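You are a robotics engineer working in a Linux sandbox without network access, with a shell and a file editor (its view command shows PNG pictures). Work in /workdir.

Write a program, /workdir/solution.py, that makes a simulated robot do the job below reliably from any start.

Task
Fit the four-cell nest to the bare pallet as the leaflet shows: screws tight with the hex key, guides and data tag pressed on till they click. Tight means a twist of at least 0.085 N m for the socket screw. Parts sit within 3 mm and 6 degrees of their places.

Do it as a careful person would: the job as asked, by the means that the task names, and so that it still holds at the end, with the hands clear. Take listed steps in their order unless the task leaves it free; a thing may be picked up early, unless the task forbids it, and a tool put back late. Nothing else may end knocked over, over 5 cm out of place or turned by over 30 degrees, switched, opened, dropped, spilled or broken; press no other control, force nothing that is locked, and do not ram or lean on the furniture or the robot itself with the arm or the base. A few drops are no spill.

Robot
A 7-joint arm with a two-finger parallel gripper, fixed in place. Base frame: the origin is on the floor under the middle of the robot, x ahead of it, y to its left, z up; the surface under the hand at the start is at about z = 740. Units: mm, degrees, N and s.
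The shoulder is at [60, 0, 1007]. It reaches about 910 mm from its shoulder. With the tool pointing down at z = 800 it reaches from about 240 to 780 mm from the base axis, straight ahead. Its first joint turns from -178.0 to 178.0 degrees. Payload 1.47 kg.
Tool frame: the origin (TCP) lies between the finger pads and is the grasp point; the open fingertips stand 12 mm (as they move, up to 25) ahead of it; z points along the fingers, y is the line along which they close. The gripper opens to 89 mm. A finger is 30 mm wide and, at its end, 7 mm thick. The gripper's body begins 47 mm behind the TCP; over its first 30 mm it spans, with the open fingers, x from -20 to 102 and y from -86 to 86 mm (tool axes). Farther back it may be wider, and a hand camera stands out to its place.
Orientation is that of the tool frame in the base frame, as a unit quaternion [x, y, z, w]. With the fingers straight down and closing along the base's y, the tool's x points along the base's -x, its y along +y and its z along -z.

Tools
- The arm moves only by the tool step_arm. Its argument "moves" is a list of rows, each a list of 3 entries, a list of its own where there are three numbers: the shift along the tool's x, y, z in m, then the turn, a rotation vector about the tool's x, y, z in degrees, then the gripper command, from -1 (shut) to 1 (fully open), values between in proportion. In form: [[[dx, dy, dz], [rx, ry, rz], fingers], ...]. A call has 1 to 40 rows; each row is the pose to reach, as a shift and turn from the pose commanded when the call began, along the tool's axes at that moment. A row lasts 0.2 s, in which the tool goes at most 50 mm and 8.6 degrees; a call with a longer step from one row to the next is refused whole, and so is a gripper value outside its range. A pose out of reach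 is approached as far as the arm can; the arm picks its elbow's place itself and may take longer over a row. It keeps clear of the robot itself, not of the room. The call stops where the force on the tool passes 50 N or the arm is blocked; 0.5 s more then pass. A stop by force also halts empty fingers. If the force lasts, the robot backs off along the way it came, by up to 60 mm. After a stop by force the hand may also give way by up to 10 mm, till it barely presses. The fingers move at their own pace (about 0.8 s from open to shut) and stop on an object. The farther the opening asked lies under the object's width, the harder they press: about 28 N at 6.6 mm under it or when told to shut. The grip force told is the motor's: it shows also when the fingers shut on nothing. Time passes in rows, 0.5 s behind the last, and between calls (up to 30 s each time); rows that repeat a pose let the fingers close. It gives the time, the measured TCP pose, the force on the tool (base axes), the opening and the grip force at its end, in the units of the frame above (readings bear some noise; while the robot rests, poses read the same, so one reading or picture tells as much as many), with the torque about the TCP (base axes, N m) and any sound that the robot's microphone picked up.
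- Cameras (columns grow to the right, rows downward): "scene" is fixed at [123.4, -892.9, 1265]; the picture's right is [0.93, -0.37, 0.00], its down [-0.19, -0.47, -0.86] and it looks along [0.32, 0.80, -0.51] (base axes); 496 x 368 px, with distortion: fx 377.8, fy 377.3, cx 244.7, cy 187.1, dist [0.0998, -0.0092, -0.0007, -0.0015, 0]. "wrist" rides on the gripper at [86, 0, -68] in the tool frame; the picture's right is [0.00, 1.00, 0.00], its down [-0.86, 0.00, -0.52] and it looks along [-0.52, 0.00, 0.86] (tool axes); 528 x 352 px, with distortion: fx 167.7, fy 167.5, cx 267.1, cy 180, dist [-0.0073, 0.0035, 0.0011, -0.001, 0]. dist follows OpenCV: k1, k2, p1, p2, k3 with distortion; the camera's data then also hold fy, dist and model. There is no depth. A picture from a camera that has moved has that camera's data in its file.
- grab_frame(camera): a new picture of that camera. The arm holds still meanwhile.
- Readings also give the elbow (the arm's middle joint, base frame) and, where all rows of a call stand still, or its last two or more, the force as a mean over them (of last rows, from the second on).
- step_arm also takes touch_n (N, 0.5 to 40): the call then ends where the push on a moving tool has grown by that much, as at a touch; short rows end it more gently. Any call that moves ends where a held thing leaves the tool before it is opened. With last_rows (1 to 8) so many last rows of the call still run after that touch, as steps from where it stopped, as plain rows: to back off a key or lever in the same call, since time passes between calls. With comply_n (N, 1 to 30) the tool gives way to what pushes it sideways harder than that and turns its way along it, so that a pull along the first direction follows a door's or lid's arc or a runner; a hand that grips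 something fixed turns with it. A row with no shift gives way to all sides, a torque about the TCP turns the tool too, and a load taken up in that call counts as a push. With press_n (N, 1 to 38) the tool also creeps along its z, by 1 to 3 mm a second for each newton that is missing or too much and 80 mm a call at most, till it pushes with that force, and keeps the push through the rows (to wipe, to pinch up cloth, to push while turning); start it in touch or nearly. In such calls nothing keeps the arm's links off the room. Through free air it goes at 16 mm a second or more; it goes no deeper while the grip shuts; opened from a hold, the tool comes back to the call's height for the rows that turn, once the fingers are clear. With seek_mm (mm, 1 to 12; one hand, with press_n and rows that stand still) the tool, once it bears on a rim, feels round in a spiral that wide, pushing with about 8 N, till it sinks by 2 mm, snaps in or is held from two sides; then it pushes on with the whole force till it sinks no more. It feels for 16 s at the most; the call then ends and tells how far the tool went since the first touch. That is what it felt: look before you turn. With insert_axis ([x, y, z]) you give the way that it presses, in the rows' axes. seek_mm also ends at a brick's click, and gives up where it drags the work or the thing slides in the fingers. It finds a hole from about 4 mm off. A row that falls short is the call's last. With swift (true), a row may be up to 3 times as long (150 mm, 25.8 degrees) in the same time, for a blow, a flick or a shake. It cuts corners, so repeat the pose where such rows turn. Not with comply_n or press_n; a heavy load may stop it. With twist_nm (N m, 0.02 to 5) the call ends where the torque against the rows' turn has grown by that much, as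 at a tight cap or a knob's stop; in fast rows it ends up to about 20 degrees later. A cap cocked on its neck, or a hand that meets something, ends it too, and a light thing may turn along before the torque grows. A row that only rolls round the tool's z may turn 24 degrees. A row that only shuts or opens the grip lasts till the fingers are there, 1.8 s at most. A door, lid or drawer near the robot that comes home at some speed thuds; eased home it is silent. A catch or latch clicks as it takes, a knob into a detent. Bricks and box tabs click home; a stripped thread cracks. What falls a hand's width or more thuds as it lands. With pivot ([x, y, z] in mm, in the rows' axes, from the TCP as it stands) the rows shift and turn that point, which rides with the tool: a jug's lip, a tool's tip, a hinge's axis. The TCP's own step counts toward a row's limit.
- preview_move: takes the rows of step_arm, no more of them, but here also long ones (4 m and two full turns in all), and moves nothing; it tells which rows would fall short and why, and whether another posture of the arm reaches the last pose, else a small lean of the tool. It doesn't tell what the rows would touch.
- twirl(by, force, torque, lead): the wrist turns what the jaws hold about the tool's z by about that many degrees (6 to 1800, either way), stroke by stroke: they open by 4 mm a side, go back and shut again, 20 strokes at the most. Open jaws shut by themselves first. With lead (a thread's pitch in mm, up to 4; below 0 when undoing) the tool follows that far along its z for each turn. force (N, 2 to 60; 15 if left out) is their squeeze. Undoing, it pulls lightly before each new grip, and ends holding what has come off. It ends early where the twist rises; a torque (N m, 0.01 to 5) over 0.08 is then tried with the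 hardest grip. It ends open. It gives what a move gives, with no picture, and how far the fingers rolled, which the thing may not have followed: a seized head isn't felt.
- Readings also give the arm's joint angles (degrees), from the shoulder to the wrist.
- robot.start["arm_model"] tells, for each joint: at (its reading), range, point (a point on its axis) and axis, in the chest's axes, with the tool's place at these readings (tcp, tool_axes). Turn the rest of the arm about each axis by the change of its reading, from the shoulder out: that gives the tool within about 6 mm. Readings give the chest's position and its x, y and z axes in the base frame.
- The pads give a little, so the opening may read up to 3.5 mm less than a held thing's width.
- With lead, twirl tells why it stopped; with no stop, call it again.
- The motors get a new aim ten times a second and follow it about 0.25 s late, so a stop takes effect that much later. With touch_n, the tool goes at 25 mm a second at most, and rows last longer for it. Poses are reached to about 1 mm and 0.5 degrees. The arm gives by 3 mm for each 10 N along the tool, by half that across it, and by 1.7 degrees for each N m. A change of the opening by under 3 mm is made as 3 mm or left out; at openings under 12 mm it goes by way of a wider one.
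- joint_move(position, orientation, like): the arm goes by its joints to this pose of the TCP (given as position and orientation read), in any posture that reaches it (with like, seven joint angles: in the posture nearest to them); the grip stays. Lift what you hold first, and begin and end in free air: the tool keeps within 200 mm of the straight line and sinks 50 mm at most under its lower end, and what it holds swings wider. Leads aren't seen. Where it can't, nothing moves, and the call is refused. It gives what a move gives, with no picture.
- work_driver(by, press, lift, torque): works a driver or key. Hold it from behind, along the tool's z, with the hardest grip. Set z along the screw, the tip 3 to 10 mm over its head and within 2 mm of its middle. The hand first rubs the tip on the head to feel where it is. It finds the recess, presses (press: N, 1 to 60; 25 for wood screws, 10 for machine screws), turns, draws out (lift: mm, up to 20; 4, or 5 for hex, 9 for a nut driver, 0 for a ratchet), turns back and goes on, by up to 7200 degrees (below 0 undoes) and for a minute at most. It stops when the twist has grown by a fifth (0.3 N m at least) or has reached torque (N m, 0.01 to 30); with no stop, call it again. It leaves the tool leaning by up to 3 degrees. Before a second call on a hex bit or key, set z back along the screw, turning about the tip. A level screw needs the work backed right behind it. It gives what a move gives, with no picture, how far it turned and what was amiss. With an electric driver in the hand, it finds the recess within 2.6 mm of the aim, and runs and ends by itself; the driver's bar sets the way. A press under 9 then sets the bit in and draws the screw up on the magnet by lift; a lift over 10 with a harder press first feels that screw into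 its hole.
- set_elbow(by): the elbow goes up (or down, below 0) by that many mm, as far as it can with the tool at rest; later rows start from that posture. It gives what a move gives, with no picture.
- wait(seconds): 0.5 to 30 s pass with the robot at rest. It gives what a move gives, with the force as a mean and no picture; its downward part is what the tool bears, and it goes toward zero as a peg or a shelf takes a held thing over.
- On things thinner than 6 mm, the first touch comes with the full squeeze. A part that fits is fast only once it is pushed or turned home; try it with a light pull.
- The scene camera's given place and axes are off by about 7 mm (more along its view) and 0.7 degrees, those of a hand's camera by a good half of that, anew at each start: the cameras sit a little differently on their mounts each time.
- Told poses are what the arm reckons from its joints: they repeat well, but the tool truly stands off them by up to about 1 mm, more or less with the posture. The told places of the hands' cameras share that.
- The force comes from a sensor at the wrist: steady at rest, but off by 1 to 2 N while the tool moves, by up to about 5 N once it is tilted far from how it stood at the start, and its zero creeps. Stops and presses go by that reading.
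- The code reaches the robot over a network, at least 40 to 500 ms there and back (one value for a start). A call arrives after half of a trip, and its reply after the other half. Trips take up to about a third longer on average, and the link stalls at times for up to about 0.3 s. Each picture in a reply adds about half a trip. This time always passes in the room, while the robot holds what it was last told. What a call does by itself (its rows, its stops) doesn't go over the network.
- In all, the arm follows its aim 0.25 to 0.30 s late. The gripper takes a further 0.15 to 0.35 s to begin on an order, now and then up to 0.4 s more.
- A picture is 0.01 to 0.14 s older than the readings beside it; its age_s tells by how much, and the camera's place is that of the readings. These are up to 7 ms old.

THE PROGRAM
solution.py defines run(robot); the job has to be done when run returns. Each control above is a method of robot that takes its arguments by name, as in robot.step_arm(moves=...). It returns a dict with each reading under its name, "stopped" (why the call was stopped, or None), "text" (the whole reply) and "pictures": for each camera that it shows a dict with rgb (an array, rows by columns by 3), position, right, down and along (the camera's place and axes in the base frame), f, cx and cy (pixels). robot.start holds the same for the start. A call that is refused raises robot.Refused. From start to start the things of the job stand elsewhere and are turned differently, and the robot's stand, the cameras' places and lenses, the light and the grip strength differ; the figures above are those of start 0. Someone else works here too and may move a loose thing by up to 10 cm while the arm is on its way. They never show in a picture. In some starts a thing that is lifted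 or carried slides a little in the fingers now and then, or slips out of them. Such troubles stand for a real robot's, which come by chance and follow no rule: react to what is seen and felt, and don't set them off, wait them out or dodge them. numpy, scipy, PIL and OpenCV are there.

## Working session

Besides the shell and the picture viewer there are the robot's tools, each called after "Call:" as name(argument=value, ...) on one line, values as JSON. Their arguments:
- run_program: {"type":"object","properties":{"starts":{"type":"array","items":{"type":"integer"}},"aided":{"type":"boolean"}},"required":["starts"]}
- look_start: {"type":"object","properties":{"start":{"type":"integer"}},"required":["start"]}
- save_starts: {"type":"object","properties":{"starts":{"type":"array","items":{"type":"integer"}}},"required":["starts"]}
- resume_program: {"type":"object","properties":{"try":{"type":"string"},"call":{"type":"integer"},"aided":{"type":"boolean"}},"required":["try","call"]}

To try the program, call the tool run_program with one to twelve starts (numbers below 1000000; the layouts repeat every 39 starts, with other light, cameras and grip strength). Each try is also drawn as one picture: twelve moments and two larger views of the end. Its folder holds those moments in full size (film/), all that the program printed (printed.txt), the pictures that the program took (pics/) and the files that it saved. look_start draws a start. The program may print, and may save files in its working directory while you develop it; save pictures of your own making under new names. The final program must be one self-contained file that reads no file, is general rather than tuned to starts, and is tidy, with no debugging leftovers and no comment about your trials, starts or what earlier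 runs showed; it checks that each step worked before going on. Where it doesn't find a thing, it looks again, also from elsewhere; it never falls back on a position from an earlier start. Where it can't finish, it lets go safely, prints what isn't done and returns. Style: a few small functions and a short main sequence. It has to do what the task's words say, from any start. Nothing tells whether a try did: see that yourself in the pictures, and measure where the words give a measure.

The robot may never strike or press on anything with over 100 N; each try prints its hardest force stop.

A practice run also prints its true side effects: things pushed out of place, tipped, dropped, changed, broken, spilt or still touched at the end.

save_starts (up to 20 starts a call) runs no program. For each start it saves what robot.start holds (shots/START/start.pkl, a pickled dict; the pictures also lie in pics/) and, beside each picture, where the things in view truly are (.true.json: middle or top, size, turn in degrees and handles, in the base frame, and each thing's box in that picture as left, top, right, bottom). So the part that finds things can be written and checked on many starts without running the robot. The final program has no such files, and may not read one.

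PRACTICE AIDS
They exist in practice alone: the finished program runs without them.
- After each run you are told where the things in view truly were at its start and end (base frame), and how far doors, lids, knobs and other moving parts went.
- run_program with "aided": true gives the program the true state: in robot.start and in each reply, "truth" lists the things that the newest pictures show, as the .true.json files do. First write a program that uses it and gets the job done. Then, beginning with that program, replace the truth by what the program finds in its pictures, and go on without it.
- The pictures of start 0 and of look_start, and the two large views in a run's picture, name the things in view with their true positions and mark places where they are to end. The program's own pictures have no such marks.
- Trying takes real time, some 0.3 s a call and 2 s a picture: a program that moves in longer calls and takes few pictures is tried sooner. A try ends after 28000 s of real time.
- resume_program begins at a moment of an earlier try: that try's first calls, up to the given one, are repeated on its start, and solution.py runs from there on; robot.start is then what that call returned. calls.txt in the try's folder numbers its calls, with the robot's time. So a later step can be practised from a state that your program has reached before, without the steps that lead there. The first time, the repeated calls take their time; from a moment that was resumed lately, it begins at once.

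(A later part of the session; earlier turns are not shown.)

```bash
cd /workdir && cat src/j_handling.py src/z_main.py
```

```text
# ---------------------------------------------------------------- handling a part

PULL = 21.0             # N, less than what makes a part slide in the fingers
PECKS = [(0, 0), (1.3, 0), (-1.3, 0), (0, 1.2), (0, -1.2), (1.5, 1.3), (-1.5, -1.3), (1.5, -1.3), (-1.5, 1.3),
         (2.6, 0), (-2.6, 0), (0, 2.4), (0, -2.4), (3.9, 0), (-3.9, 0), (5.2, 0), (-5.2, 0)]


class Handler(Stock):
    """The single actions on parts."""

    def __init__(self, arm):
        super().__init__(arm)
        self.taken_by = None    # the plan by which the held part was taken
        self.tried = None       # the tool pose that was last made for
        self.doubted = 0 * Z    # where a last look before a grasp has called for a closer one

    def hover(self, tool, joints, height=APPROACH, opening=None):
        """Go to a pose above the tool pose, in a posture like the given one; far out, it may be a little lower."""
        self.tried = tool
        aboves = [self.arm.away(tool, height - less) for less in (0, 6, 12, 18)]
        joints, strain = self.arm.model.solve(aboves, joints)
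        i = np.isfinite(strain).argmax()
        if not np.isfinite(strain[i]):
            raise Trouble('the pose is out of reach')
        self.arm.travel(aboves[i], self.obstacles(), joints[i], opening)

    def feel_down(self, tool, beyond):
        """Go down to the tool pose and a little beyond; returns how far above it something was touched, or None."""
        arm = self.arm
        if arm.aim[2, 3] > tool[2, 3] + 9 and not arm.move(arm.away(tool, 5), stride=5, touch=4):
            return arm.tool[2, 3] - tool[2, 3]
        return None if arm.move(arm.away(tool, -beyond), stride=1.5, touch=2) else arm.tool[2, 3] - tool[2, 3]

    def reach_down(self, tool):
        """Bring the empty hand down to a pose; fingertips that go close to the ground feel for it."""
        arm = self.arm
        drops = np.arange(0, 3, 0.1)
        sunk = hand_boxes(arm.opening).at(np.array([raised(tool, -drop) for drop in drops])).gap(self.supports()) < 0
        room = drops[sunk.argmax()] if sunk.any() else None
        touched = self.feel_down(tool, 0 if room is None else room + 2)
        if touched is not None and touched > (1.5 if room is None else 2.5 - room):
            raise Trouble('something is in the way of the fingers')
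        if room is not None:
            arm.move(tool if touched is None else raised(tool, touched + room))

    def take(self, part, plan):
        arm = self.arm
        tool = plan.start @ plan.hold
        self.hover(tool, plan.joints[0], opening=plan.opening)
        view = arm.look()
        seen = self.fit_near(part, [view])
        in_view = len(outline(view, part.kind, part.pose, self.blockers(part))[0]) > 30
        amiss = seen.match < 0.25 or seen.match > 0.5 and distance(seen.place, part.place) > 3
        if in_view and amiss and distance(part.place, self.doubted) > 2:
            self.doubted, self.tried = part.place, None
            raise Trouble(f'the {part.kind.name} seems to have moved')
        self.reach_down(tool)
        arm.grip(0)
        if not (abs(arm.width - plan.width) < 2.5 if plan.firm else 2 < arm.width < plan.width + 4):
            arm.grip(plan.opening)
            raise Trouble(f'the {part.kind.name} is not properly between the fingers')
        self.loose.remove(part)
        self.taken_by, arm.load, arm.held_width = plan, Part(part.kind, inverse(plan.hold)), arm.width
        if part.depth_in_hole(self.supports()) and not self.draw_out(tool):
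            self.loose.append(part)
            self.let_go()
            raise Trouble(f'the {part.kind.name} sticks in its hole')
        arm.move(raised(tool, APPROACH), stride=20)

    def draw_out(self, tool):
        """Lift the held part in its hole; where it is wedged, with a steady pull. Returns whether it comes."""
        arm = self.arm
        if arm.move(raised(tool, 14), stride=3, touch=12):
            return True
        for _ in range(20):
            arm.press(-PULL, 8)
            if arm.tool[2, 3] > tool[2, 3] + 20:
                return True
        arm.move(arm.tool)
        return False

    def let_go(self):
        arm = self.arm
        arm.load = None
        arm.grip(min(arm.width + 8, FULL_OPENING))
        arm.rise(APPROACH, stride=15)

    def lay_down(self, goal, joints):
        """Put the held part down in a resting pose, which may be in a hole."""
        part = Part(self.arm.load.kind, goal)
        depth = part.depth_in_hole(self.supports())
        if depth:
            part.pose = set_upright(goal, part.pivot(self.supports()))
            if not self.insert(part.pose, joints, depth):
                raise Trouble(f'the {part.kind.name} does not go into its hole')
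        else:
            tool = goal @ inverse(self.arm.load.pose)
            self.hover(tool, joints)
            self.feel_down(tool, 3)
        self.loose.append(part)
        self.let_go()

    def insert(self, goal, joints, entry):
        """Lower the held part to its goal, by entry into its holes or onto its pins. Returns whether it went in."""
        arm = self.arm
        self.hover(goal @ inverse(arm.load.pose), joints, max(APPROACH, entry + 25))
        self.check_hold()
        tool = goal @ inverse(arm.load.pose)
        arm.move(raised(tool, min(entry + 14, arm.aim[2, 3] - tool[2, 3])))
        if self.feel_down(raised(tool, entry), 4) is not None and not self.find_way_in():
            return False
        if arm.tool[2, 3] > tool[2, 3] + 1:
            arm.move(raised(arm.aim, tool[2, 3] - 1 - arm.aim[2, 3]), stride=2.5, touch=3)
        if arm.load.kind is SCREW and arm.tool[2, 3] > tool[2, 3] + 3:      # it leans in the fingers: set it straight
            arm.move(raised(tool, arm.tool[2, 3] + 0.5 - tool[2, 3]), stride=1)
            arm.move(raised(tool, -1), stride=2.5, touch=3)
        if arm.load.kind is not SCREW:
            arm.press(8)
        return arm.tool[2, 3] - tool[2, 3] < max(3.5, entry - 5)

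    def find_way_in(self):
        """With the held part on a rim, feel for the way in. A part that would turn in the fingers is not dragged."""
        arm = self.arm
        rim = arm.tool
        across = unit(np.cross(rim[:3, 1], Z))
        for i, (x, y) in enumerate(PECKS if arm.load.kind in (SCREW, KEY) else PECKS[:1]):
            if i:
                there = pose(x * across + y * rim[:3, 1]) @ rim
                arm.move(raised(arm.aim, 3), raised(there, 3), stride=3)
                if self.feel_down(there, 4) is None:
                    return True
            arm.press(5, 0.6)
            if arm.tool[2, 3] < rim[2, 3] - 2.5:
                return True
        if arm.load.kind not in (SCREW, KEY):
            arm.press(10, seek_mm=4)
        return arm.tool[2, 3] < rim[2, 3] - 2.5

    def check_hold(self):
        """Notice where the held part has slid or turned in the fingers."""
        arm = self.arm
        if abs(arm.width - arm.held_width) > 3:
            raise Trouble(f'the {arm.load.kind.name} has shifted in the fingers')
        if arm.load.kind is KEY and not hides_shaft(inverse(arm.load.pose)):
            self.measure_held_key()

    def measure_held_key(self):
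        """A key that is held aslant is hard to measure: it counts as unmoved while the picture agrees with that."""
        arm, blockers = self.arm, self.blockers()
        view = arm.look()
        view.hand = view.hand.grown(-1.5)
        T, (x, y, z, _) = view.tool @ arm.load.pose, view.tool[:3].T
        if abs(apply(arm.load.pose, KEY_TIP)[0]) > 40 and fit_outline(KEY, T, [view], blockers, FIXED, (1.5,)).match > 0.37:
            return
        in_pads = yielding([x, y / 3, z], [x / 3, y], apply(view.tool, 12 * Z) - T[:3, 3])
        fits = [fit_outline(KEY, pose(slide * z) @ T, [view], blockers, in_pads) for slide in (0, 7, 14)]
        seen = max(fits, key=lambda part: part.match)
        if seen.match > 0.5:
            arm.load.pose = inverse(view.tool) @ seen.pose

    def press_home(self, part, force):
        """Press on the top of a part with shut fingers."""
        arm = self.arm
        top = apply(part.pose, (0, 0, part.kind.points[:, 2].max()))
        turns = np.array([tool_axes(side, tilt) for side in range(0, 360, 30) for tilt in (0, -20)])
        tools = pose(top) @ turns @ pose((0, 0, -fingertip(0)))
        joints, strain = arm.model.solve(raised(tools, APPROACH))
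        costs = (strain + self.scene(part).penalty(hand_boxes(0), tools) + angle_between(tools[:, :3, 2], -Z) / 4
                 + np.abs(joints - arm.joints).max(1) / 100)
        i = costs.argmin()
        if not np.isfinite(costs[i]):
            raise Trouble(f'the top of the {part.kind.name} is out of reach')
        self.hover(tools[i], joints[i], opening=0)
        arm.move(raised(tools[i], 16))
        self.feel_down(tools[i], 3)
        arm.press(force, 2.4)
        arm.rise(APPROACH)
        if arm.clearance(arm.joints[None], self.obstacles(), 0, FULL_OPENING)[0] > 3:
            arm.grip(FULL_OPENING)

    def shove(self, part, push):
        """Push a part along in short stages, as far as it goes easily."""
        arm = self.arm
        self.hover(push.start, push.joints, opening=push.opening)
        touched = self.feel_down(push.start, 4)
        if touched is not None and touched > 3:
            raise Trouble('something is in the way of the fingers')
        height = (touched or 0) + (-1.2 if push.on_shank else 1.2 * (touched is not None))
        arm.move(raised(push.start, height))
        at_rest, stages = arm.force, int(distance(push.start[:3, 3], push.end[:3, 3]) / 8) + 1
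        for stage in np.linspace(push.start, push.end, stages + 1)[1:]:
            if not arm.move(raised(stage, height), stride=5, touch=10) or distance(arm.force, at_rest) > 12:
                break
        gone = max(0.0, (arm.tool[:3, 3] - push.start[:3, 3]) @ push.way - 3)
        part.pose = pose(gone * push.way) @ part.pose
        arm.move(raised(pose(-2 * push.way) @ arm.aim, 3))
        arm.move(raised(push.start, 3), stride=10, touch=10)
        arm.rise(APPROACH, stride=15)


def steps(job):
    """The leaflet's steps in their order: what each is called, the job's method for it and what that works on."""
    rails = job.slots(RAIL, RAIL_PLACES, 0, 12)
    screws = job.slots(SCREW, SCREW_HOLES, RAIL_HEIGHT + SCREW_RISE, 23)
    rest = (job.slots(GUIDE, GUIDE_PLACES, 0, 10, needs_click=True) + job.slots(POST, POST_HOLES, RAIL_HEIGHT, 12)
            + job.slots(PEG, [FOUR_CELL_HOLE], 0, 12) + job.slots(TAG, [TAG_STUD], 0, 8, needs_click=True))
    return ([(f'fit a {slot.kind.name}', job.advance, slot) for slot in rails + screws]
            + [('tighten a screw', job.tighten, slot) for slot in screws]
            + [('put the key back', job.advance, job.key_stand())]
            + [(f'fit a {slot.kind.name}', job.advance, slot) for slot in rest]
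            + [('see that the key is in its stand', job.advance, job.key_stand())])


def run(robot):
    job, left = Job(Arm(robot)), None
    try:
        job.persist(job.set_up)
        left = steps(job)
        while left:
            job.persist(*left[0][1:])
            left.pop(0)
        print('the nest is fitted')
    except Stuck as reason:
        print(f'{reason}; not done:', 'all of the job' if left is None else ', '.join(name for name, *_ in left))
    job.withdraw()
```

```bash
cd /workdir && cat src/k_job.py
```

```text
# ---------------------------------------------------------------- the job

ATTEMPTS = 30
SCREW_RISE = 5.0        # how far a screw stands up before it is turned in
KEY_REACH = 98.0        # from the TCP to the tip of the held key
KEY_PRESS = 5.2         # N
TIGHT = 0.15            # N m
FIRST_ROLL = -160.0     # the wrist's angle at the start of a stroke
STROKE = np.r_[0, 0, 0, np.linspace(0, 307, 14)]    # five flats of the key, and its play in the socket
STROKES = 28
SOCKET_AIMS = [apply(turn(Z * side), (reach, 0, 0)) for reach, sides in
               ((0, [0, 0]), (1.2, [0, 120, 240, 60, 180, 300]), (0, [0]), (2.2, range(30, 360, 45))) for side in sides]
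STAGING_SPOTS = [(-165, -70), (-165, 70), (150, -85), (150, 85)]
RAIL_SPOTS = [(0, 0), (-150, -45), (150, -45), (-198, -70), (-198, 70), (198, -70), (-150, -99), (150, -99)]
SPARE_SPOTS = [(x, y) for x in (-290, -370) for y in (-130, -40, 50)] + [(x, -185) for x in range(-200, 401, 100)]


@dataclass(eq=False)
class Slot:
    """A place where a part belongs."""
    kind: Kind
    pose: np.ndarray
    entry: float            # how far above it the part meets its holes or pins
    needs_click: bool = False
    play: float = 5.5       # by how much the part may lean

    def goals(self):
        """Poses to let the part go in, and their costs; a screw may slide down the rest of the way."""
        heights = {0: 0.0, 7: 0.2, 11: 0.5, 15: 1.2} if self.kind is SCREW else {0: 0.0}
        poses = [alike(self.kind, raised(self.pose, height)) for height in heights]
        return np.vstack(poses), np.repeat(list(heights.values()), len(poses[0]))

    def holds(self, part):
        """Whether the part sits in the slot; the key may lean and spin a little."""
        foot = (0, 0, self.kind.points[:, 2].min())
        lean, spin = (angle_between(part.pose[:3, i], self.pose[:3, i]) for i in (2, 0))
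        spin = 0 if self.kind.is_round else min(spin, 180 - spin) / (3 if self.kind is KEY else 1)
        return (part.kind is self.kind and part.match > 0.45 and max(lean, spin) < self.play
                and distance(apply(part.pose, foot), apply(self.pose, foot)) < 2.2)


def good_rests(kind):
    return [rest for rest in kind.rests if rest is not INVERTED]


def righting_turns(rail):
    """Turns that stand a rail on an edge, from which it tips a quarter turn nearer to upright."""
    up = rail.pose[2, 2]
    return [UPRIGHT] if up > 0.8 else [42 * X, -42 * X] if up > -0.7 else [118 * X, -118 * X]


class Job(Handler):
    """The steps of the job."""

    def __init__(self, arm):
        super().__init__(arm)
        self.pushes = []

    def slots(self, kind, spots, level, entry, needs_click=False):
        return [Slot(kind, self.pallet @ pose((x, y, level + kind.seat)), entry, needs_click) for x, y in spots]

    def persist(self, step, *arguments):
        """Repeat a step till it tells that it is done."""
        for _ in range(ATTEMPTS):
            self.tried = None
            try:
                if step(*arguments):
                    return
            except Trouble as trouble:
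                print('trying again:', trouble)
                if self.tried is not None and not isinstance(trouble, Dropped):
                    self.failures.append(self.tried)
                self.recover(trouble)
        raise Stuck('many attempts have failed')

    def put_back(self):
        """Lay a part that is still held down where it came from, or failing that on a free spot."""
        arm = self.arm
        for _ in range(2):
            try:
                return arm.load and self.lay_down(self.taken_by.start, self.taken_by.joints[0])
            except Dropped:
                raise
            except Trouble as trouble:
                print('while putting back:', trouble)
                arm.rise(APPROACH, stride=15)
        self.set_aside()

    def set_aside(self):
        """Lay the held part down on a free spot, as the present hold allows."""
        arm, kind = self.arm, self.arm.load.kind
        attitudes = [rotation_between(self.pallet, self.taken_by.start)] * (kind is not KEY)
        poses = self.resting_poses(arm.load, STAGING_SPOTS + SPARE_SPOTS, kind.rests + attitudes, spin=15)
        tools = poses @ inverse(arm.load.pose)
        tilts = angle_between(tools[:, :3, 2], -Z)
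        poses, tools, tilts = poses[tilts < 72], tools[tilts < 72], tilts[tilts < 72]
        if len(poses):
            joints, strain = arm.model.solve(tools)
            costs = strain + self.scene().penalty(hand_boxes(arm.width, arm.width + 8), tools) + tilts / 30
            if np.isfinite(costs.min()):
                return self.lay_down(poses[costs.argmin()], joints[costs.argmin()])
        raise Trouble(f'there is no place to put the {kind.name} down')

    def recover(self, trouble):
        """Get the hand clear and empty, and find what has been dropped."""
        arm = self.arm
        for _ in range(0 if self.leaflet is None else 2):
            try:
                place = arm.tool[:3, 3]
                if arm.clearance(arm.joints[None], self.obstacles())[0] < 20:
                    arm.rise(APPROACH, stride=15)
                if isinstance(trouble, Dropped):
                    self.look_for_missing(place)
                return self.put_back()
            except Trouble as further:
                print('while recovering:', further)
                trouble = further

    def withdraw(self):
        """Put down what is still held, or failing that let go of it just over the bench, and take the hand away."""
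        arm = self.arm
        with contextlib.suppress(Trouble):
            self.put_back()
        with contextlib.suppress(Trouble):
            if arm.load is not None:
                arm.move(raised(arm.aim, self.bench_top - arm.aim[2, 3]), stride=10, touch=3)
                self.let_go()
        with contextlib.suppress(Trouble):
            arm.rise(100)

    def resting_poses(self, part, spots, turns, spin=180):
        """Poses with the given turns in which the part can be laid down on those of the spots that are free."""
        kind, supports, poses = part.kind, self.supports(), []
        places = apply(self.pallet, [(x, y, 0) for x, y in spots])
        places[:, 2] = supports.top(places)
        core = np.clip(0.8 * kind.points, [-18, -50, -50], [18, 50, 50])
        rests = np.array([turn(Z * yaw) @ rest for yaw in range(0, 360, 30) for rest in kind.laid(turns)])
        for place in places[np.isfinite(places[:, 2])]:
            laid = pose(place, self.pallet[:3, :3]) @ rests
            free = kind.boxes.at(laid).gap(self.obstacles(part).above(place[2] + 1.5)) > 13
            poses += [alike(kind, T, spin) for T in laid[free] if supports.top(apply(T, core)).min() > place[2] - 1]
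        return np.vstack([np.zeros((0, 4, 4))] + poses)

    def plan(self, part, goals, *without, **options):
        return plan_move(self.arm.model, part.kind, (alike(part.kind, part.pose), 0), goals, self.scene(part, *without), **options)

    def move_part(self, part, plan):
        self.take(part, plan)
        self.lay_down(plan.goal, plan.joints[1])

    def plan_to_rest(self, part, spots, turns, *without):
        poses = self.resting_poses(part, spots, turns)
        return self.plan(part, (poses, 0), *without, firm=False) if len(poses) else None

    def plan_staging(self, part, slot):
        """A move that lays the part down so that it can be taken to its slot from there, or None."""
        def onward(poses):
            return plan_move(self.arm.model, part.kind, (poses, 0), slot.goals(), self.scene(part))

        if part.kind is RAIL:
            return self.plan_to_rest(part, RAIL_SPOTS + SPARE_SPOTS, righting_turns(part))
        ways = []
        for rest in good_rests(part.kind):
            poses = self.resting_poses(part, STAGING_SPOTS + SPARE_SPOTS[:3], [rest])
            first = self.plan(part, (poses, 0), firm=False) if len(poses) else None
            second = first and onward(alike(part.kind, first.goal))
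            if first and not second:
                second = onward(poses)
                better = second and self.plan(part, (alike(part.kind, second.start), 0), firm=False)
                if not better:
                    ways.append((np.random.uniform(20, 30) + 5 * (second is None), first))
                first = better
            if first:
                ways.append((first.cost + second.cost, first))
        return min(ways, key=lambda way: way[0], default=(0, None))[1]

    def clear_away(self, part):
        """Move a part that is in the way to a spare spot. Returns whether there was a way."""
        if part.is_standing_key():
            self.fit(max(self.key_holes(), key=lambda hole: distance(hole.pose[:3, 3], part.place)))
            return True
        part = self.inspect(part)
        plan = self.plan_to_rest(part, SPARE_SPOTS, good_rests(part.kind))
        if plan:
            self.move_part(part, plan)
        return plan is not None

    def rearrange(self, part, slot):
        """Do one thing towards being able to take the part to its slot."""
        plan = self.plan_staging(part, slot)
        if plan is not None:
            return self.move_part(part, plan)
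        gaps = {other: other.boxes().gap(part.boxes(), 90.0) for other in self.loose if other is not part}
        neighbours = sorted((other for other in gaps if gaps[other] < 90), key=gaps.get)
        for other in neighbours[:3]:
            if self.plan_to_rest(part, STAGING_SPOTS, good_rests(part.kind), other) and self.clear_away(other):
                return
        push = plan_push(self.arm.model, part, heading(self.pallet[:3, 0]), self.scene(part), self.pushes)
        if push is not None:
            self.pushes.append(push)
            return self.shove(part, push)
        if not any(map(self.clear_away, neighbours)):
            raise Trouble(f'there is no way to take the {part.kind.name}')

    def choose(self, slot):
        """The loose part that is easiest to take to the slot."""
        if not any(part.kind is slot.kind for part in self.loose):
            self.look_for_missing(slot.pose[:3, 3], slot.kind)
        parts = [part for part in self.loose if part.kind is slot.kind]
        if not parts:
            raise Trouble(f'no {slot.kind.name} is to be seen')
        best, limit = min(parts, key=lambda part: distance(part.place, self.arm.tool[:3, 3])), np.inf
        for part in parts if len(parts) > 1 else []:
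            plan = self.plan(part, slot.goals(), limit=limit)
            if plan is not None:
                best, limit = part, plan.cost
        return best

    def advance(self, slot):
        """Do one thing towards filling the slot. Returns whether it is filled."""
        kind = slot.kind
        self.put_back()
        for part in self.loose:
            if slot.holds(part):
                return self.settle_in(slot, part)
        room = kind.boxes.at(slot.pose).grown(2) + kind.boxes.at(raised(slot.pose, slot.entry)).grown(2)
        for part in self.loose:
            if part.kind is not kind and part.boxes().gap(room) < 0:
                self.clear_away(part)
                return False
        in_slot = [part for part in self.loose if part.kind is kind and part.boxes().gap(room) < 0]
        part = self.inspect(in_slot[0] if in_slot else self.choose(slot))
        plan = self.plan(part, slot.goals())
        if plan is None:
            self.rearrange(part, slot)
            return False
        self.take(part, plan)
        clicks = self.arm.clicks
        if not self.insert(plan.goal, plan.joints[1], slot.entry - (plan.goal[2, 3] - slot.pose[2, 3])):
            raise Trouble(f'the {kind.name} does not go in')
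        slot.needs_click &= self.arm.clicks == clicks
        self.let_go()
        return self.settle_in(slot, None)

    def settle_in(self, slot, known):
        """See that the part sits in the slot, and press it home where it has to click."""
        arm = self.arm
        part = Part(slot.kind, slot.pose)
        self.loose = [other for other in self.loose if other is not known] + [part]
        if slot.needs_click:
            clicks = arm.clicks
            self.press_home(part, 35)
            slot.needs_click = arm.clicks == clicks
        seen = self.fit_near(part, [arm.look()])
        if not slot.holds(seen):
            seen = self.fit_near(part, self.close_views(part.place, self.obstacles(), self.blockers(part)))
        if not slot.holds(seen):
            self.look_round(part.place, self.blockers(part))
            return False
        if slot.kind is KEY:
            part.pose = seen.pose
        elif not slot.needs_click:
            self.loose.remove(part)
            self.fitted.append(part)
        return not slot.needs_click

    def fit(self, slot):
        self.persist(self.advance, slot)

    def key_stand(self):
        return Slot(KEY, self.rack @ KEY_STAND, STAND_DEPTH)

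    def key_holes(self):
        """The small holes of the rack, in which the key can stand for a while."""
        return [Slot(KEY, self.rack @ pose((x, y, 0)) @ KEY_STAND, 14, play=12) for x, y, _, radius in RACK_DOTS if radius < 3.5]

    def plan_driving(self, key, start, goal):
        """The plan to take the key deep in the fingers and in line with them."""
        leans = np.array([0 * X, 2 * X, -2 * X, 2 * Y, -2 * Y] * 2)
        holds = np.array([pose((0, 0, KEY_TIP[2] + KEY_REACH)) @ tool_axes(side) @ turn(lean)
                          for side, lean in zip(np.repeat((0, 180), 5), leans)])
        joints, strain = self.arm.model.solve(raised(start @ holds, APPROACH))
        costs = strain + distance(leans, 0) + self.scene(key).penalty(hand_boxes(18, 33), start @ holds)
        i = costs.argmin()
        return Plan(costs[i], 18, 33, start, goal, holds[i], (joints[i], joints[i]), True)

    def take_key(self):
        """Take the key for driving: from its stand or, where that is too far off, by way of a nearer hole."""
        places = [self.key_stand()] + self.key_holes()
        key = self.choose(places[0])
        place = min(places, key=lambda slot: self.plan_driving(key, slot.pose, slot.pose).cost
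                    + 2 * (slot is not places[0]) + 3 * (not slot.holds(key)))
        if not place.holds(key):
            self.fit(place)
        key = self.inspect(self.choose(place))
        if not place.holds(key):
            raise Trouble('the key does not stand in its place')
        self.take(key, self.plan_driving(key, key.pose, place.pose))
        self.taken_by.start = place.pose

    def key_tip(self):
        """Where the tip of the held key is in the tool's frame. A key that has shifted much has to be taken anew."""
        self.check_hold()
        tip = apply(self.arm.load.pose, KEY_TIP)
        if abs(tip[0]) > 5 or not -6 < tip[2] - KEY_REACH < 9:
            raise Trouble('the key has shifted in the fingers')
        return tip

    def is_tight(self, tip, free_twist):
        """Turn the key on slowly and read the twist, then ease it."""
        arm = self.arm
        for _ in range(4):
            arm.rub([arm.aim @ turn(Z * roll) for roll in (4, 8, 9, 9)], KEY_PRESS, pivot=tip.tolist())
            twist = arm.twist - free_twist
            if twist > TIGHT:
                break
        for _ in range(8):
            if arm.twist - free_twist > 0.03:
                arm.move(arm.aim @ turn(-Z * 4))
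        return twist > TIGHT

    def tighten(self, slot):
        """Turn the screw of a slot in with the key, stroke by stroke, till it is tight."""
        arm = self.arm
        if arm.load is None:
            self.take_key()
        over = pose(apply(slot.pose, (0, 0, 17)) + KEY_REACH * Z) @ tool_axes(0)
        (joints,), _ = arm.model.solve(raised(over, 30))
        over, joints[6] = over @ turn(Z * (FIRST_ROLL - joints[6])), FIRST_ROLL
        self.hover(over, joints, 30)
        free_twist, aims, lowest = arm.twist, itertools.cycle(SOCKET_AIMS), np.inf
        aim = next(aims)
        for count in range(STROKES):
            tip = self.key_tip()
            on_head = pose(aim) @ over @ pose(KEY_REACH * Z - tip)
            arm.move(raised(on_head, 3), stride=10)
            stopped = arm.rub([arm.aim @ turn(Z * roll) for roll in STROKE], KEY_PRESS, twist_nm=TIGHT, pivot=tip.tolist())
            tight = stopped and self.is_tight(tip, free_twist)
            height = arm.tool[2, 3] - on_head[2, 3]
            arm.move(raised(arm.aim, 6), raised(arm.aim, 30 - height), stride=10)
            if tight:
                screw = min(self.fitted, key=lambda part: distance(part.place, slot.pose[:3, 3]))
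                screw.pose = raised(slot.pose, -SCREW_RISE)
                return True
            if count >= 5 and height > lowest - 0.3:
                aim = next(aims)
            lowest = min(lowest, height) if count >= 4 else np.inf
            arm.swing(joints, raised(over, 30))
        raise Trouble('the screw does not get tight')
```

```bash
cd /workdir && cat src/h_planning.py; cat dev_hooks.py dev_trace.py exp_full.py exp_drop.py
```

```text
# ---------------------------------------------------------------- planning grasps

LEANS = np.arange(-180, 180, 7.5)
APPROACH = 45.0


def hides_shaft(holds):
    """Whether the key's handle hides the end of its shaft from the camera, for tool poses in its frame."""
    eyes = holds[..., :3, :3] @ HAND_CAMERA + holds[..., :3, 3]
    return KEY_HANDLE.ray_hits(KEY_TIP + 6 * Z, eyes.reshape(-1, 3)).reshape(eyes.shape[:-1]) < 1


class Holds:
    """The ways to pinch a part across one width: tool poses in its frame, by lean and by place on the pads."""

    def __init__(self, width, axes, middle, patch, across, depths, least=0.4, extra=0.0, firm=True, clear_of=None):
        self.width, self.firm = width, firm
        spots = [(s * x, 0, fingertip(width) - depth) for x in across for s in (-1, 1)[x == 0:] for depth in depths]
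        self.poses = np.array([[pose(middle) @ axes @ tool_axes(0, lean) @ pose(np.negative(spot)) for spot in spots]
                               for lean in LEANS])
        contact = apply(pose(middle) @ axes, [(x, 0, z) for x in np.linspace(-1, 1, 9) * patch[0]
                                              for z in np.linspace(-1, 1, 9) * patch[1]])
        on_pad = np.einsum('aoij,nj->aoni', inverse(self.poses)[..., :3, :], np.c_[contact, np.ones(len(contact))])
        depth = fingertip(width) - on_pad[..., 2]
        inset = np.minimum(PAD_HALF_WIDTH - np.abs(on_pad[..., 0]), np.minimum(depth, 36 - depth))
        cover = np.clip(inset / 2.5, 0, 1).mean(-1)
        cover /= cover.max()
        self.costs = np.where(cover >= least, extra + 2.5 * (1 - cover) + np.abs(spots)[:, 0] / 40, np.inf)
        if clear_of is not None:
            self.costs[hand_boxes(width).at(self.poses).gap(clear_of, 3.0) < 3] = np.inf
        if clear_of is SHAFT_END:
            self.costs += 1.5 * hides_shaft(self.poses)


ACROSS, LENGTHWISE, ENDWISE, REVERSED = np.eye(4), turn(Z * 90), turn(X * 90), turn(Z * 180)


def slanting_holds(length, thickness, depths):
    """Holds at any angle to a lying pin, which swings into line as the fingers shut."""
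    return [Holds(length * abs(np.sin(angle)) + thickness * np.cos(angle), turn(X * np.degrees(angle)), (0, 0, 0), (0, 0),
                  (0, 5, 9), depths, extra=7.0, firm=False) for angle in np.radians([*range(-75, -10, 15), *range(15, 91, 15)])]


HOLDS = {
    RAIL: [Holds(28, ACROSS, (x, 0, 0), (20, 11), (0,), (2, 5, 7, 9), 0.5, abs(x) / 25) for x in (0, -25, 25, -50, 50)]
          + [Holds(width, axes, (x, 0, 0), (20, 12), (0,), (-4, -2, 0, 4), 0.3, 3 + abs(x) / 25, False)
             for width, axes in ((28, ACROSS), (22, ENDWISE)) for x in (0, -50, 50)],
    GUIDE: [Holds(18, ACROSS, (0, 0, -2), (22, 18), (0, 12), (-6, 0, 6, 12), 0.3),
            Holds(64, LENGTHWISE, (0, 0, -2), (9, 18), (0, 6, 11, 16), (-4, 0, 3, 6, 9, 13), 0.25),
            Holds(40, ENDWISE, (0, 0, 0), (22, 5), (0, 12), (2, 6, 12), 0.3, 0.5)],
    TAG: [Holds(32, ACROSS, (0, 0, 0), (0, 7), (0, 6, 9, 11), (3, 4.5, 6, 10, 14)),
          Holds(16, ENDWISE, (0, 0, 0), (10, 10), (0,), (3, 8, 13), 0.3, 0.5)],
    PEG: [Holds(20, ACROSS, (0, 0, 4), (0, 11), (0, 5, 8, 11), (0, 3, 5, 8, 12))] + slanting_holds(38, 18, (3, 6)),
    POST: [Holds(16, ACROSS, (0, 0, 3), (0, 8), (0, 5, 8, 10, 12), (0, 3, 4.5, 6, 9, 12))] + slanting_holds(32, 14, (3, 5)),
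    SCREW: [Holds(10, ACROSS, (0, 0, 14), (0, 3), (0, 7, 10, 11, 12, 13), (1.4, 2, 2.6, 3.2, 3.8, 4.4, 6)),
            Holds(10, ACROSS, (0, 0, 2), (0, 4), (0, 7, 11, 13), (1, 1.6, 2.2, 2.8, 3.4), extra=1.5, firm=False),
            Holds(34, ENDWISE, (0, 0, 0), (0, 0), (0, 7, 10, 12, 13), (1, 1.6, 2.2, 2.8, 3.4), extra=1.5, firm=False)]
           + slanting_holds(34, 9, (1.6, 2.4, 3.2)),
    KEY: [Holds(18, axes, (0, 0, 43), (20, 6), (0,), (4, 8, 14), clear_of=SHAFT_END) for axes in (ACROSS, REVERSED)]
         + [Holds(72, axes, (0, 0, 43), (6, 6), (0, 6, 10), (3, 5, 8, 12), 0.4, 0.5, clear_of=SHAFT_END)
            for axes in (LENGTHWISE, LENGTHWISE @ REVERSED)]
         + [Holds(18, axes, (x, 0, 43), (10, 6), (0,), (2, 5), 0.4, 2.0, False, SHAFT_END)
            for axes in (ENDWISE, ENDWISE @ REVERSED) for x in (-22, 22)]
         + [Holds(5.5, axes, (0, 0, -22), (0, 10), (0,), (2, 8), 0.4, 4.0, False, KEY_HANDLE) for axes in (ACROSS, LENGTHWISE)]}


@dataclass
class Plan:
    """A move of a part with one grasp."""
    cost: float
    width: float
    opening: float
    start: np.ndarray       # poses of the part
    goal: np.ndarray
    hold: np.ndarray        # the tool's pose in the part's frame
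    joints: tuple           # postures at the start and the goal
    firm: bool              # whether the hold is good enough for fitting


@dataclass
class Scene:
    """What a plan has to keep clear of."""
    supports: Boxes
    others: Boxes
    failures: list          # tool poses at which something has gone wrong

    def penalty(self, hand, tools):
        """Zero where the hand has room at the tool poses and above them; infinite where it has none."""
        cost = np.full(len(tools), np.inf)
        free = hand.at(tools).gap(self.supports.grown([1.3, 1.3, 0]), 1.0) > 0.3
        if free.any():
            way = np.array([backed(tools[free], height) for height in (0, 12, 26, APPROACH)])
            gap = np.minimum(hand.at(way).gap(self.others, 6.0).min(0),
                             hand.at(raised(tools[free], 6)).gap(self.supports, 6.0))
            cost[free] = np.where(gap > 1.2, ((6 - gap) / 3.5) ** 2, np.inf)
        failed = np.zeros(len(tools))
        for failure in self.failures:
            parallel = np.einsum('nij,ij->nj', tools[:, :3, :3], failure[:3, :3]).min(1) > 0.92
            failed += parallel & (distance(tools[:, :3, 3], failure[:3, 3]) < 40)
        return np.where(failed < 3, cost + 3 * failed, np.inf)


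def alike(kind, T, step=15):
    """The poses that are as good as T for the part. The key is to end turned as it began."""
    if not kind.is_round:
        return np.array([T] if kind is KEY and T[2, 2] > 0.95 else [T, T @ REVERSED])
    level = np.degrees(np.arctan2(T[2, 1], T[2, 0])) if abs(T[2, 2]) < 0.99 else 0
    return np.array([T @ turn(Z * (level + spin)) for spin in range(0, 360, step)])


def postures(model, frames, holds, scene):
    """For each frame and lean: the arm's posture, and a cost that is infinite where there is none."""
    tools = frames[:, None] @ holds.poses[:, holds.costs.min(0).argmin()]
    tilt = np.degrees(np.arctan2(-tools[..., 2, 0], -tools[..., 2, 2]))
    roll = np.abs(np.degrees(np.arcsin(tools[..., 2, 1].clip(-1, 1))))
    usable = (tilt > -72) & (tilt < 54) & (roll < np.clip(roll.min() + 1, 28, 66))
    joints, cost = np.zeros((*tilt.shape, 7)), np.full(tilt.shape, np.inf)
    if usable.any():
        joints[usable], strain = model.solve(tools[usable])
        clear = model.wrist_boxes(joints[usable]).gap(scene.supports + scene.others) > 5
        cost[usable] = np.where(clear, strain, np.inf) + (tilt[usable] / 55) ** 2 + roll[usable] / 8
    return joints, cost


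def out_of_reach(model, tools, joints):
    """Zero where the arm reaches the tool poses and the poses above them, else infinite."""
    strain = model.solve([tools, backed(tools, APPROACH), raised(tools, APPROACH)], np.tile(joints, (3, 1)))[1]
    return np.where(np.isfinite(strain.reshape(3, -1).max(0)), 0, np.inf)


def plan_move(model, kind, starts, goals, scene, firm=True, limit=np.inf):
    """The best move from one of the starts to one of the goals, or None; both are (poses, costs)."""
    best = None
    (starts, start_costs), (goals, goal_costs) = starts, goals
    for holds in HOLDS[kind]:
        if firm and not holds.firm or holds.costs.min() >= limit:
            continue
        pick_joints, pick_cost = postures(model, starts, holds, scene)
        if not np.isfinite(pick_cost).any():
            continue
        put_joints, put_cost = postures(model, goals, holds, scene)
        pick_cost, put_cost = (pick_cost.T + start_costs).T, (put_cost.T + goal_costs).T
        bounds = holds.costs + (pick_cost.min(0) + put_cost.min(0))[:, None]
        openings = [min(holds.width + extra, FULL_OPENING) for extra in (15, 7)]
        hands = [hand_boxes(holds.width, opening) for opening in openings]
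        for lean, spot in zip(*np.unravel_index(np.argsort(bounds, None), bounds.shape)):
            if bounds[lean, spot] >= limit:
                break
            hold = holds.poses[lean, spot]
            i, k = np.flatnonzero(np.isfinite(pick_cost[:, lean])), np.flatnonzero(np.isfinite(put_cost[:, lean]))
            picks = scene.penalty(hands[1], starts[i] @ hold) + 0.7
            if not np.isfinite(picks).any():
                continue
            picks = np.array([scene.penalty(hands[0], starts[i] @ hold), picks])
            puts = scene.penalty(hands[1], goals[k] @ hold) + put_cost[k, lean]
            swing = np.abs(pick_joints[i, None, lean] - put_joints[k, lean]).max(-1) / 400
            total = holds.costs[lean, spot] + (picks.min(0) + pick_cost[i, lean])[:, None] + puts + swing
            if total.min() < limit:
                total += out_of_reach(model, starts[i] @ hold, pick_joints[i, lean])[:, None]
                total += out_of_reach(model, goals[k] @ hold, put_joints[k, lean])
            a, b = np.unravel_index(total.argmin(), total.shape)
            if total[a, b] < limit:
                limit = total[a, b] - 0.25
                best = Plan(total[a, b], holds.width, openings[picks[:, a].argmin()], starts[i[a]], goals[k[b]], hold,
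                            (pick_joints[i[a], lean], put_joints[k[b], lean]), holds.firm)
    return best


# ---------------------------------------------------------------- planning pushes

PUSH_LENGTHS = np.r_[0:48:6, 48:170:12].astype(float)


@dataclass
class Push:
    """A push with a fingertip, which brings a part out of a nook."""
    cost: float
    origin: np.ndarray      # where the part lies
    way: np.ndarray
    opening: float
    start: np.ndarray       # tool poses
    end: np.ndarray
    joints: np.ndarray
    on_shank: bool          # the fingertip draws a screw along by the underside of its head


def push_worth(model, part, way, scene, earlier):
    """For each length of a push: how much room it wins, away from where earlier pushes began.

    It is -inf once the part meets something, or a part that can roll off comes near an edge.
    """
    floor = apply(part.pose, part.kind.points)[:, 2].min()
    walls = (scene.supports + scene.others).above(floor + 1.5)
    shifts = np.array([pose(length * way) for length in PUSH_LENGTHS])
    places = part.place + shifts[:, :3, 3]
    column = sum((part.boxes().at(pose(Z * height)) for height in range(10, 100, 10)), part.boxes())
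    gaps = part.boxes().at(shifts).gap(walls, 24.0)
    room = 0.8 * gaps + 0.2 * column.at(shifts).gap(walls, 28.0).clip(0)
    room -= np.maximum(0, distance(places, model.shoulder) - 700) / 2
    room -= sum(np.maximum(0, 10 - distance(places, push.origin) / 2) for push in earlier) * (PUSH_LENGTHS > 0)
    rolls = part.kind in (POST, PEG, TAG) and abs(part.pose[2, 2]) < 0.5
    free = (gaps > min(gaps[0], 0.5) - 1) & (scene.supports.top(places + 30 * way) > floor - (2 if rolls else 35))
    worth = room - room[0] + np.minimum(PUSH_LENGTHS, 24) / 8 - PUSH_LENGTHS / (8 if rolls else 25)
    return np.where(np.logical_and.accumulate(free) & (PUSH_LENGTHS > 10), worth, -np.inf)


def push_levels(part):
    """The heights at which a fingertip can get behind a part, with their costs."""
    bottom, top = np.sort(apply(part.pose, part.kind.points)[:, 2])[[0, -1]]
    ledge = apply(part.pose, part.kind.solids[0])[:, 2].min()
    if part.kind is not SCREW:
        return [(bottom + 1.2, 0)] + [(top - 4, 3)] * int(top - bottom < 24)
    return [(top - 7, 0)] if part.pose[2, 2] < -0.85 else [(bottom + 1.2, 0)] + [(ledge + 1.2, 0.5)] * int(ledge > bottom + 2)


def push_starts(part, way, opening, turns, on_shank):
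    """Tool poses with a fingertip behind the part or on a screw's shank, their costs, and how far they keep the part."""
    aside, points = np.cross(Z, way), apply(part.pose, part.kind.points)
    if on_shank:
        rear = middle = apply(part.pose, (0, 0, 6))
        levels = [(rear[2] + 3, 1)]
    else:
        rear = points[points @ way < (points @ way).min() + 1].mean(0) - 3 * way
        middle, levels = apply(part.pose, part.kind.solids[0].mean(0) / 2), push_levels(part)
    fingers = np.array(list(itertools.product(np.linspace(-1, 1, 13) * PAD_HALF_WIDTH,
                                              np.outer((-1, 1), opening / 2 + np.array([0, 3.5, 7])).ravel(),
                                              fingertip(opening) - np.arange(0, 20, 2.5))))
    starts = []
    for T in turns:
        ahead, across, up = (apply(T, fingers) @ np.c_[way, aside, Z]).T
        low, rim = (up < up.min() + rise for rise in ((1.5, 4) if on_shank else (5, 9)))
        face = across[low & (ahead > ahead[low].max() - 2)]
        for offset in np.arange(face.min() + 1, face.max(), 1.5) if np.ptp(face) > 2 else face[:1]:
            spots = offset + np.array([0, (middle - rear) @ aside])
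            margin = max(0, min(spots.min() - face.min(), face.max() - spots.max()))
            shift = rear * [1, 1, 0] - offset * aside - ahead[rim].max() * way
            starts += [(pose(shift + (level - up.min()) * Z) @ T, cost + 8 / (2 + margin), 30 + 24 * margin) for level, cost in levels]
    return map(np.array, zip(*starts))


def plan_push(model, part, yaw, scene, earlier):
    """The push that gives the part most room, or None. Edges near by are taken to run along yaw."""
    sides = yaw + np.arange(0, 360, 22.5)
    ways = [(turn(Z * side)[:3, 0], False) for side in sides]
    if part.kind is SCREW and abs(part.pose[2, 2]) < 0.5:
        ways.append((unit(part.pose[:3, 2] * [1, 1, 0]), True))
    in_vain = [push.way for push in earlier if distance(push.origin, part.place) < 8]
    worths = [push_worth(model, part, way, scene, earlier) - 6 * sum(way @ other > 0.95 for other in in_vain) for way, _ in ways]
    best, limit, obstacles = None, np.inf, scene.supports + scene.others
    for k in sorted(range(len(ways)), key=lambda k: -worths[k].max()):
        way, on_shank = ways[k]
        for opening, rolls in ((0, (0,)), (50, (-16, 16))):
            if 2 - worths[k].max() + opening / 50 >= limit:
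                break
            turns = [tool_axes(side, tilt) @ turn(X * roll) for side in [*sides, *heading(way) + np.arange(0, 360, 90) * on_shank]
                     for tilt in (0, -25, 25, -40, -55) for roll in rolls]
            hand = hand_boxes(opening)
            tools, costs, keeps = push_starts(part, way, opening, turns, on_shank)
            costs += scene.penalty(hand, tools) + opening / 50 + angle_between(tools[:, :3, 2], -Z) / 25
            costs += np.random.uniform(0, len(in_vain), len(costs))
            good = np.argsort(costs)[:min(200, np.isfinite(costs).sum())]
            if len(good):
                tools, costs = tools[good], costs[good]
                paths = np.array([pose((length + 3) * way) for length in PUSH_LENGTHS]) @ tools[:, None]
                free = hand.at(paths.reshape(-1, 4, 4)).gap(obstacles.grown([1, 1, 0]), 1.0).reshape(paths.shape[:2]) > 0
                worth = np.where(np.logical_and.accumulate(free, 1) & (PUSH_LENGTHS <= keeps[good, None]), worths[k], -np.inf)
                ends = paths[np.arange(len(paths)), worth.argmax(1)]
                joints, strain = model.solve(backed(tools, APPROACH))
                costs += strain + model.solve(tools, joints)[1] + model.solve(ends, joints)[1] - worth.max(1)
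                costs[model.wrist_boxes(joints).gap(obstacles, 80.0) < 10] = np.inf
                i = costs.argmin()
                if costs[i] < limit:
                    limit, best = costs[i], Push(costs[i], part.place, way, opening, tools[i], ends[i], joints[i], on_shank)
    return best

# ================= DEV HOOKS
import pickle, time as _time, builtins as _b, sys as _sys
np.set_printoptions(precision=2,suppress=True,linewidth=220)
_LOG=open('log.txt','w'); DEV={'views':0,'truth':{},'t':0.0,'calls':0}
class Watchdog(BaseException): pass
def print(*a): DEV['tries']=DEV.get('tries',0)+(str(a[0])=='trying again:'); _b.print(f"[{DEV['calls']} {DEV['t']:.0f}s]",*a,file=_LOG,flush=True)
_STD=('time_s','position','orientation','wrist_force','moment','width','grasp_force','joint angles','elbow','chest position','chest axes',"joints allow a turn about the tool's z of",'mean force','stops so far')
class Spy:
    def __init__(s,robot): s.r=robot; s.start=robot.start; s.Refused=robot.Refused; s.note(robot.start)
    def note(s,r):
        if 'time_s' in r: DEV['t']=r['time_s']
        if r.get('truth'):
            DEV['last_truth']=r['truth']
            for t in r['truth']:
                if t['name'] in('leaflet','hex key','bare pallet'):
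                    o=DEV.get('T'+t['name']); DEV['T'+t['name']]=t
                    if o and t['name']!='hex key' and distance(o['centre'],t['centre'])>1.1 or o and t['name']=='hex key' and t['centre'][2]<798 and (distance(o['centre'],t['centre'])>2.5 or abs(o['yaw']-t['yaw'])>4): print('    MOVED',t['name'],o['centre'],o['yaw'],'->',t['centre'],t['yaw'],t['tilt'])
            for t in r['truth']: DEV['truth'][(t['name'],tuple(t['centre']))]=t
    def __getattr__(s,n):
        f=getattr(s.r,n)
        def g(**k):
            r=f(**k); s.note(r); DEV['calls']+=1
            if DEV['t']>DEV.get('limit',2900) or DEV.get('tries',0)>DEV.get('maxtries',14): print('WATCHDOG'); raise Watchdog
            if n not in('grab_frame',):
                extra=[x.split('; the commanded')[0].replace('the force on the tool changed by as much as was asked','touch') for x in r['text'].split('\n') if x.split(':')[0] not in _STD and x!='every row is in reach']
                extra=[x for x in extra if not x.endswith(': touch')]
                if extra or DEV.get('verbose'): print('    ',n,{a:b for a,b in k.items() if a in('touch_n','press_n','seek_mm','by','torque')},r.get('position'),'F',r.get('wrist_force'),'w',r.get('width'),extra)
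            return r
        return g
_look=Arm.look
def _dev_look(self):
    v=_look(self); v.index=DEV['views']; DEV['views']+=1
    pickle.dump(dict(rgb=v.rgb.astype(np.uint8),told=v.told,focal=v.focal,centre=v.centre,distortion=v.distortion,opening=v.opening,mount=self.mount,correction=self.correction,read_tool=self.tool,truth=DEV.get('last_truth'),call=DEV['calls'],joints=self.joints),open(f'view{v.index:03d}.pkl','wb'))
    return v
Arm.look=_dev_look
KINDS={k.name:k for k in COUNTS}
def dump_state(st,robot,name):
    arm=st.arm; P=lambda L:[(p.kind.name,p.pose,p.match) for p in L]
    pickle.dump(dict(pallet=st.pallet,rack=st.rack,leaflet=st.leaflet,mount=arm.mount,correction=arm.correction,first=0,loose=P(st.loose),fitted=P(st.fitted),calls=DEV['calls'],opening=arm.opening,truth=list(DEV['truth'].values()),start={k:v for k,v in robot.start.items() if k!='pictures'}),open(name,'wb'))
def restore(robot,path,cls):
    S=pickle.load(open(path,'rb')); now=robot.start
    pic=dict(rgb=np.zeros((4,4,3)),right=X,down=Y,along=Z,position=X,f=1,cx=1,cy=1)
    robot.start={**S['start'],**{k:v for k,v in now.items() if k!='pictures'},'pictures':{'wrist':pic},'arm_model':S['start']['arm_model']}
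    arm=Arm(robot); arm.mount=S['mount']; arm.correction=S['correction']; arm.opening=S['opening']; st=cls(arm)
    st.pallet,st.rack,st.leaflet=S['pallet'],S['rack'],S['leaflet']
    st.loose=[Part(KINDS[n],T,m) for n,T,m in S['loose']]; st.fitted=[Part(KINDS[n],T,m) for n,T,m in S['fitted']]
    DEV['calls']=S['calls']
    return st
TNAME={'rail':'nest rail','screw':'socket screw'}
def vs_truth(kind,T,tag='',tool=None):
    TT=[t for t in DEV.get('last_truth',[]) if t['name']==TNAME.get(kind.name,kind.name)]
    if not TT: return
    t=min(TT,key=lambda t:distance(t['centre'],T[:3,3]))
    print('   ',tag,kind.name,'true-est',t['centre']-T[:3,3],'tilt',t['tilt'],round(angle_between(T[:3,2],Z),1),'yaw',t['yaw'],round(heading(T[:3,0]),1),'' if tool is None else ('in tool',((t['centre']-T[:3,3])@tool[:3,:3]).round(1)))

def uv(st,p): return apply(inverse(st.pallet),p).round()
def tl(T): return round(np.degrees(np.arctan2(-T[2,0],-T[2,2])))
def wrap(cls,name,before=None,after=None):
    f=getattr(cls,name)
    def g(self,*a,**k):
        if before: before(self,*a,**k)
        r=f(self,*a,**k)
        if after: after(self,r,*a,**k)
        return r
    g.__name__=name; setattr(cls,name,g)
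def _snap(s,r,step,slot=None):
    if slot is None: return
    DEV.pop('drive',None); dump_state(s,s.arm.robot,f"state{DEV['calls']}.pkl"); vs_truth(slot.kind,slot.pose,'DONE')
wrap(Job,'persist',lambda s,step,slot=None:print('===',step.__name__,*(() if slot is None else (slot.kind.name,uv(s,slot.pose[:3,3])))),_snap)
wrap(Job,'set_up',None,lambda s,r:(dump_state(s,s.arm.robot,'state.pkl'),print('set up',[(p.kind.name[-5:],uv(s,p.place).tolist(),round(p.match,2)) for p in s.loose],'MISSING',{k.name:s.missing(k) for k in COUNTS if s.missing(k)})))
wrap(Job,'take',lambda s,p,pl:print('take',p.kind.name,uv(s,p.place),'m%.2f'%p.match,'cost %.1f'%pl.cost,'w',pl.width,pl.opening,'tilts',tl(pl.start@pl.hold),tl(pl.goal@pl.hold),'to',uv(s,pl.goal[:3,3]),'view',DEV['views']),lambda s,r,p,pl:print('   width',s.arm.width))
wrap(Job,'shove',lambda s,p,pu:print('SHOVE',p.kind.name,uv(s,p.place),uv(s,pu.end[:3,3])-uv(s,pu.start[:3,3]),pu.on_shank,pu.opening,tl(pu.start)))
wrap(Job,'clear_away',lambda s,p:print('CLEAR',p.kind.name,uv(s,p.place)))
wrap(Job,'look_for_missing',lambda s,*a:print('LOOK FOR',{k.name:s.missing(k) for k in COUNTS if s.missing(k)},'view',DEV['views']),lambda s,r,*a:print('   still missing',{k.name:s.missing(k) for k in COUNTS if s.missing(k)}))
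wrap(Job,'fit_near',None,lambda s,r,p,V,*a:print('    near',V[0].index,(r.place-p.place).round(1),'m%.2f'%r.match))
wrap(Job,'feel_down',None,lambda s,r,*a:print('    felt',r if r is None else round(r,1)))
wrap(Arm,'press',lambda s,*a,**k:DEV.update(p0=s.tool[:3,3].copy()),lambda s,r,*a,**k:print('    pressed',a,k,(s.tool[:3,3]-DEV['p0']).round(1),s.force))
def _hold(st):
    arm=st.arm; DEV['load0']=arm.load.pose.copy()
    if arm.load.kind is KEY: return
    v=arm.look(); T=v.tool@arm.load.pose; vs_truth(arm.load.kind,T,'hold',v.tool)
    v.hand=v.hand.grown(-1.5)
    f=fit_rail(T,[v],st.blockers()) if arm.load.kind is RAIL else fit_outline(arm.load.kind,T,[v],st.blockers(),FREE*20,(3,2,1.5))
    print('    inhand fit',v.index,((f.place-T[:3,3])@v.tool[:3,:3]).round(1),rotation_between(T,f.pose).round(1),round(f.match,2),'tilt',tl(v.tool))
    pickle.dump(dict(kind=arm.load.kind.name,load=arm.load.pose,pick=st.taken_by.start@st.taken_by.hold),open(f'hold{v.index:03d}.pkl','wb'))
def _held(st,r):
    arm=st.arm
    if arm.load.kind is KEY and 'drive' not in DEV: print('    key tip in tool',apply(arm.load.pose,KEY_TIP).round(1)); vs_truth(KEY,arm.tool@arm.load.pose,'hold',arm.tool)
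wrap(Job,'check_hold',_hold,_held)
wrap(Job,'find_way_in',None,lambda s,r:print('    way in',r))
wrap(Job,'put_back',lambda s:s.arm.load is not None and (print('PUT BACK'),DEV.pop('drive',0)))

def _rub(s,r,tools,force,**k):
    if s.load is not None and s.load.kind is KEY and 'drive' in DEV: print('    rub',len(tools),force,'e',apply(s.load.pose,KEY_TIP).round(1),'hover',DEV['hov'],'aim',(apply(tools[0]@s.load.pose,KEY_TIP)-DEV['drive']).round(1),'end',(apply(s.tool@s.load.pose,KEY_TIP)-DEV['drive']).round(1),s.force,s.twist,bool(r))
wrap(Arm,'rub',lambda s,*a,**k:s.load is not None and DEV.update(hov=(apply(s.tool@s.load.pose,KEY_TIP)-DEV.get('drive',0)).round(1)),_rub)
wrap(Job,'tighten',lambda s,p:DEV.update(drive0=apply(p.pose,(0,0,17))))
wrap(Job,'key_tip',lambda s:DEV.update(drive=DEV['drive0']))
wrap(Job,'is_tight',None,lambda s,r,t,f:print('    is_tight',r,'eased to',s.arm.twist,'free',f))
_run=run
def run(robot):
    try: _run(Spy(robot))
    except Watchdog: pass

# practice only: the hand itself lets go of some parts on the way, to exercise the recovery
import random as _random
_rng=_random.Random()
DEV['limit']=3800; DEV['maxtries']=26; DEV['drops']=0
def _arm_drop(s,r,p,pl):
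    chance={'rail':0.4,'hex key':0.3,'side guide':0.3}.get(p.kind.name,0.2)
    DEV['drop_in']=_rng.randint(1,9) if _rng.random()<chance and DEV['drops']<5 else -1
wrap(Job,'take',None,_arm_drop)
def _let_fall(arm):
    DEV['drop_in']=-1; DEV['drops']+=1; name=arm.load.kind.name; arm.load=None
    arm.grip(min(arm.width+14,FULL_OPENING)); arm.call('wait',seconds=0.5); arm.grip(0)
    print('LET FALL',name,arm.tool[:3,3].round(),'tilt',tl(arm.tool))
    raise Dropped('it slipped out of the fingers')
def _after_call(arm,r,control,**k):
    if control=='joint_move' and arm.load is not None and DEV.get('drop_in',-1)>0:
        DEV['drop_in']-=1
        if DEV['drop_in']==0: _let_fall(arm)
wrap(Arm,'call',None,_after_call)
def _at_goal(s):
    if DEV.get('drop_in',-1)>0 and _rng.random()<0.5: _let_fall(s.arm)
    DEV['drop_in']=-1
wrap(Job,'check_hold',_at_goal)
```

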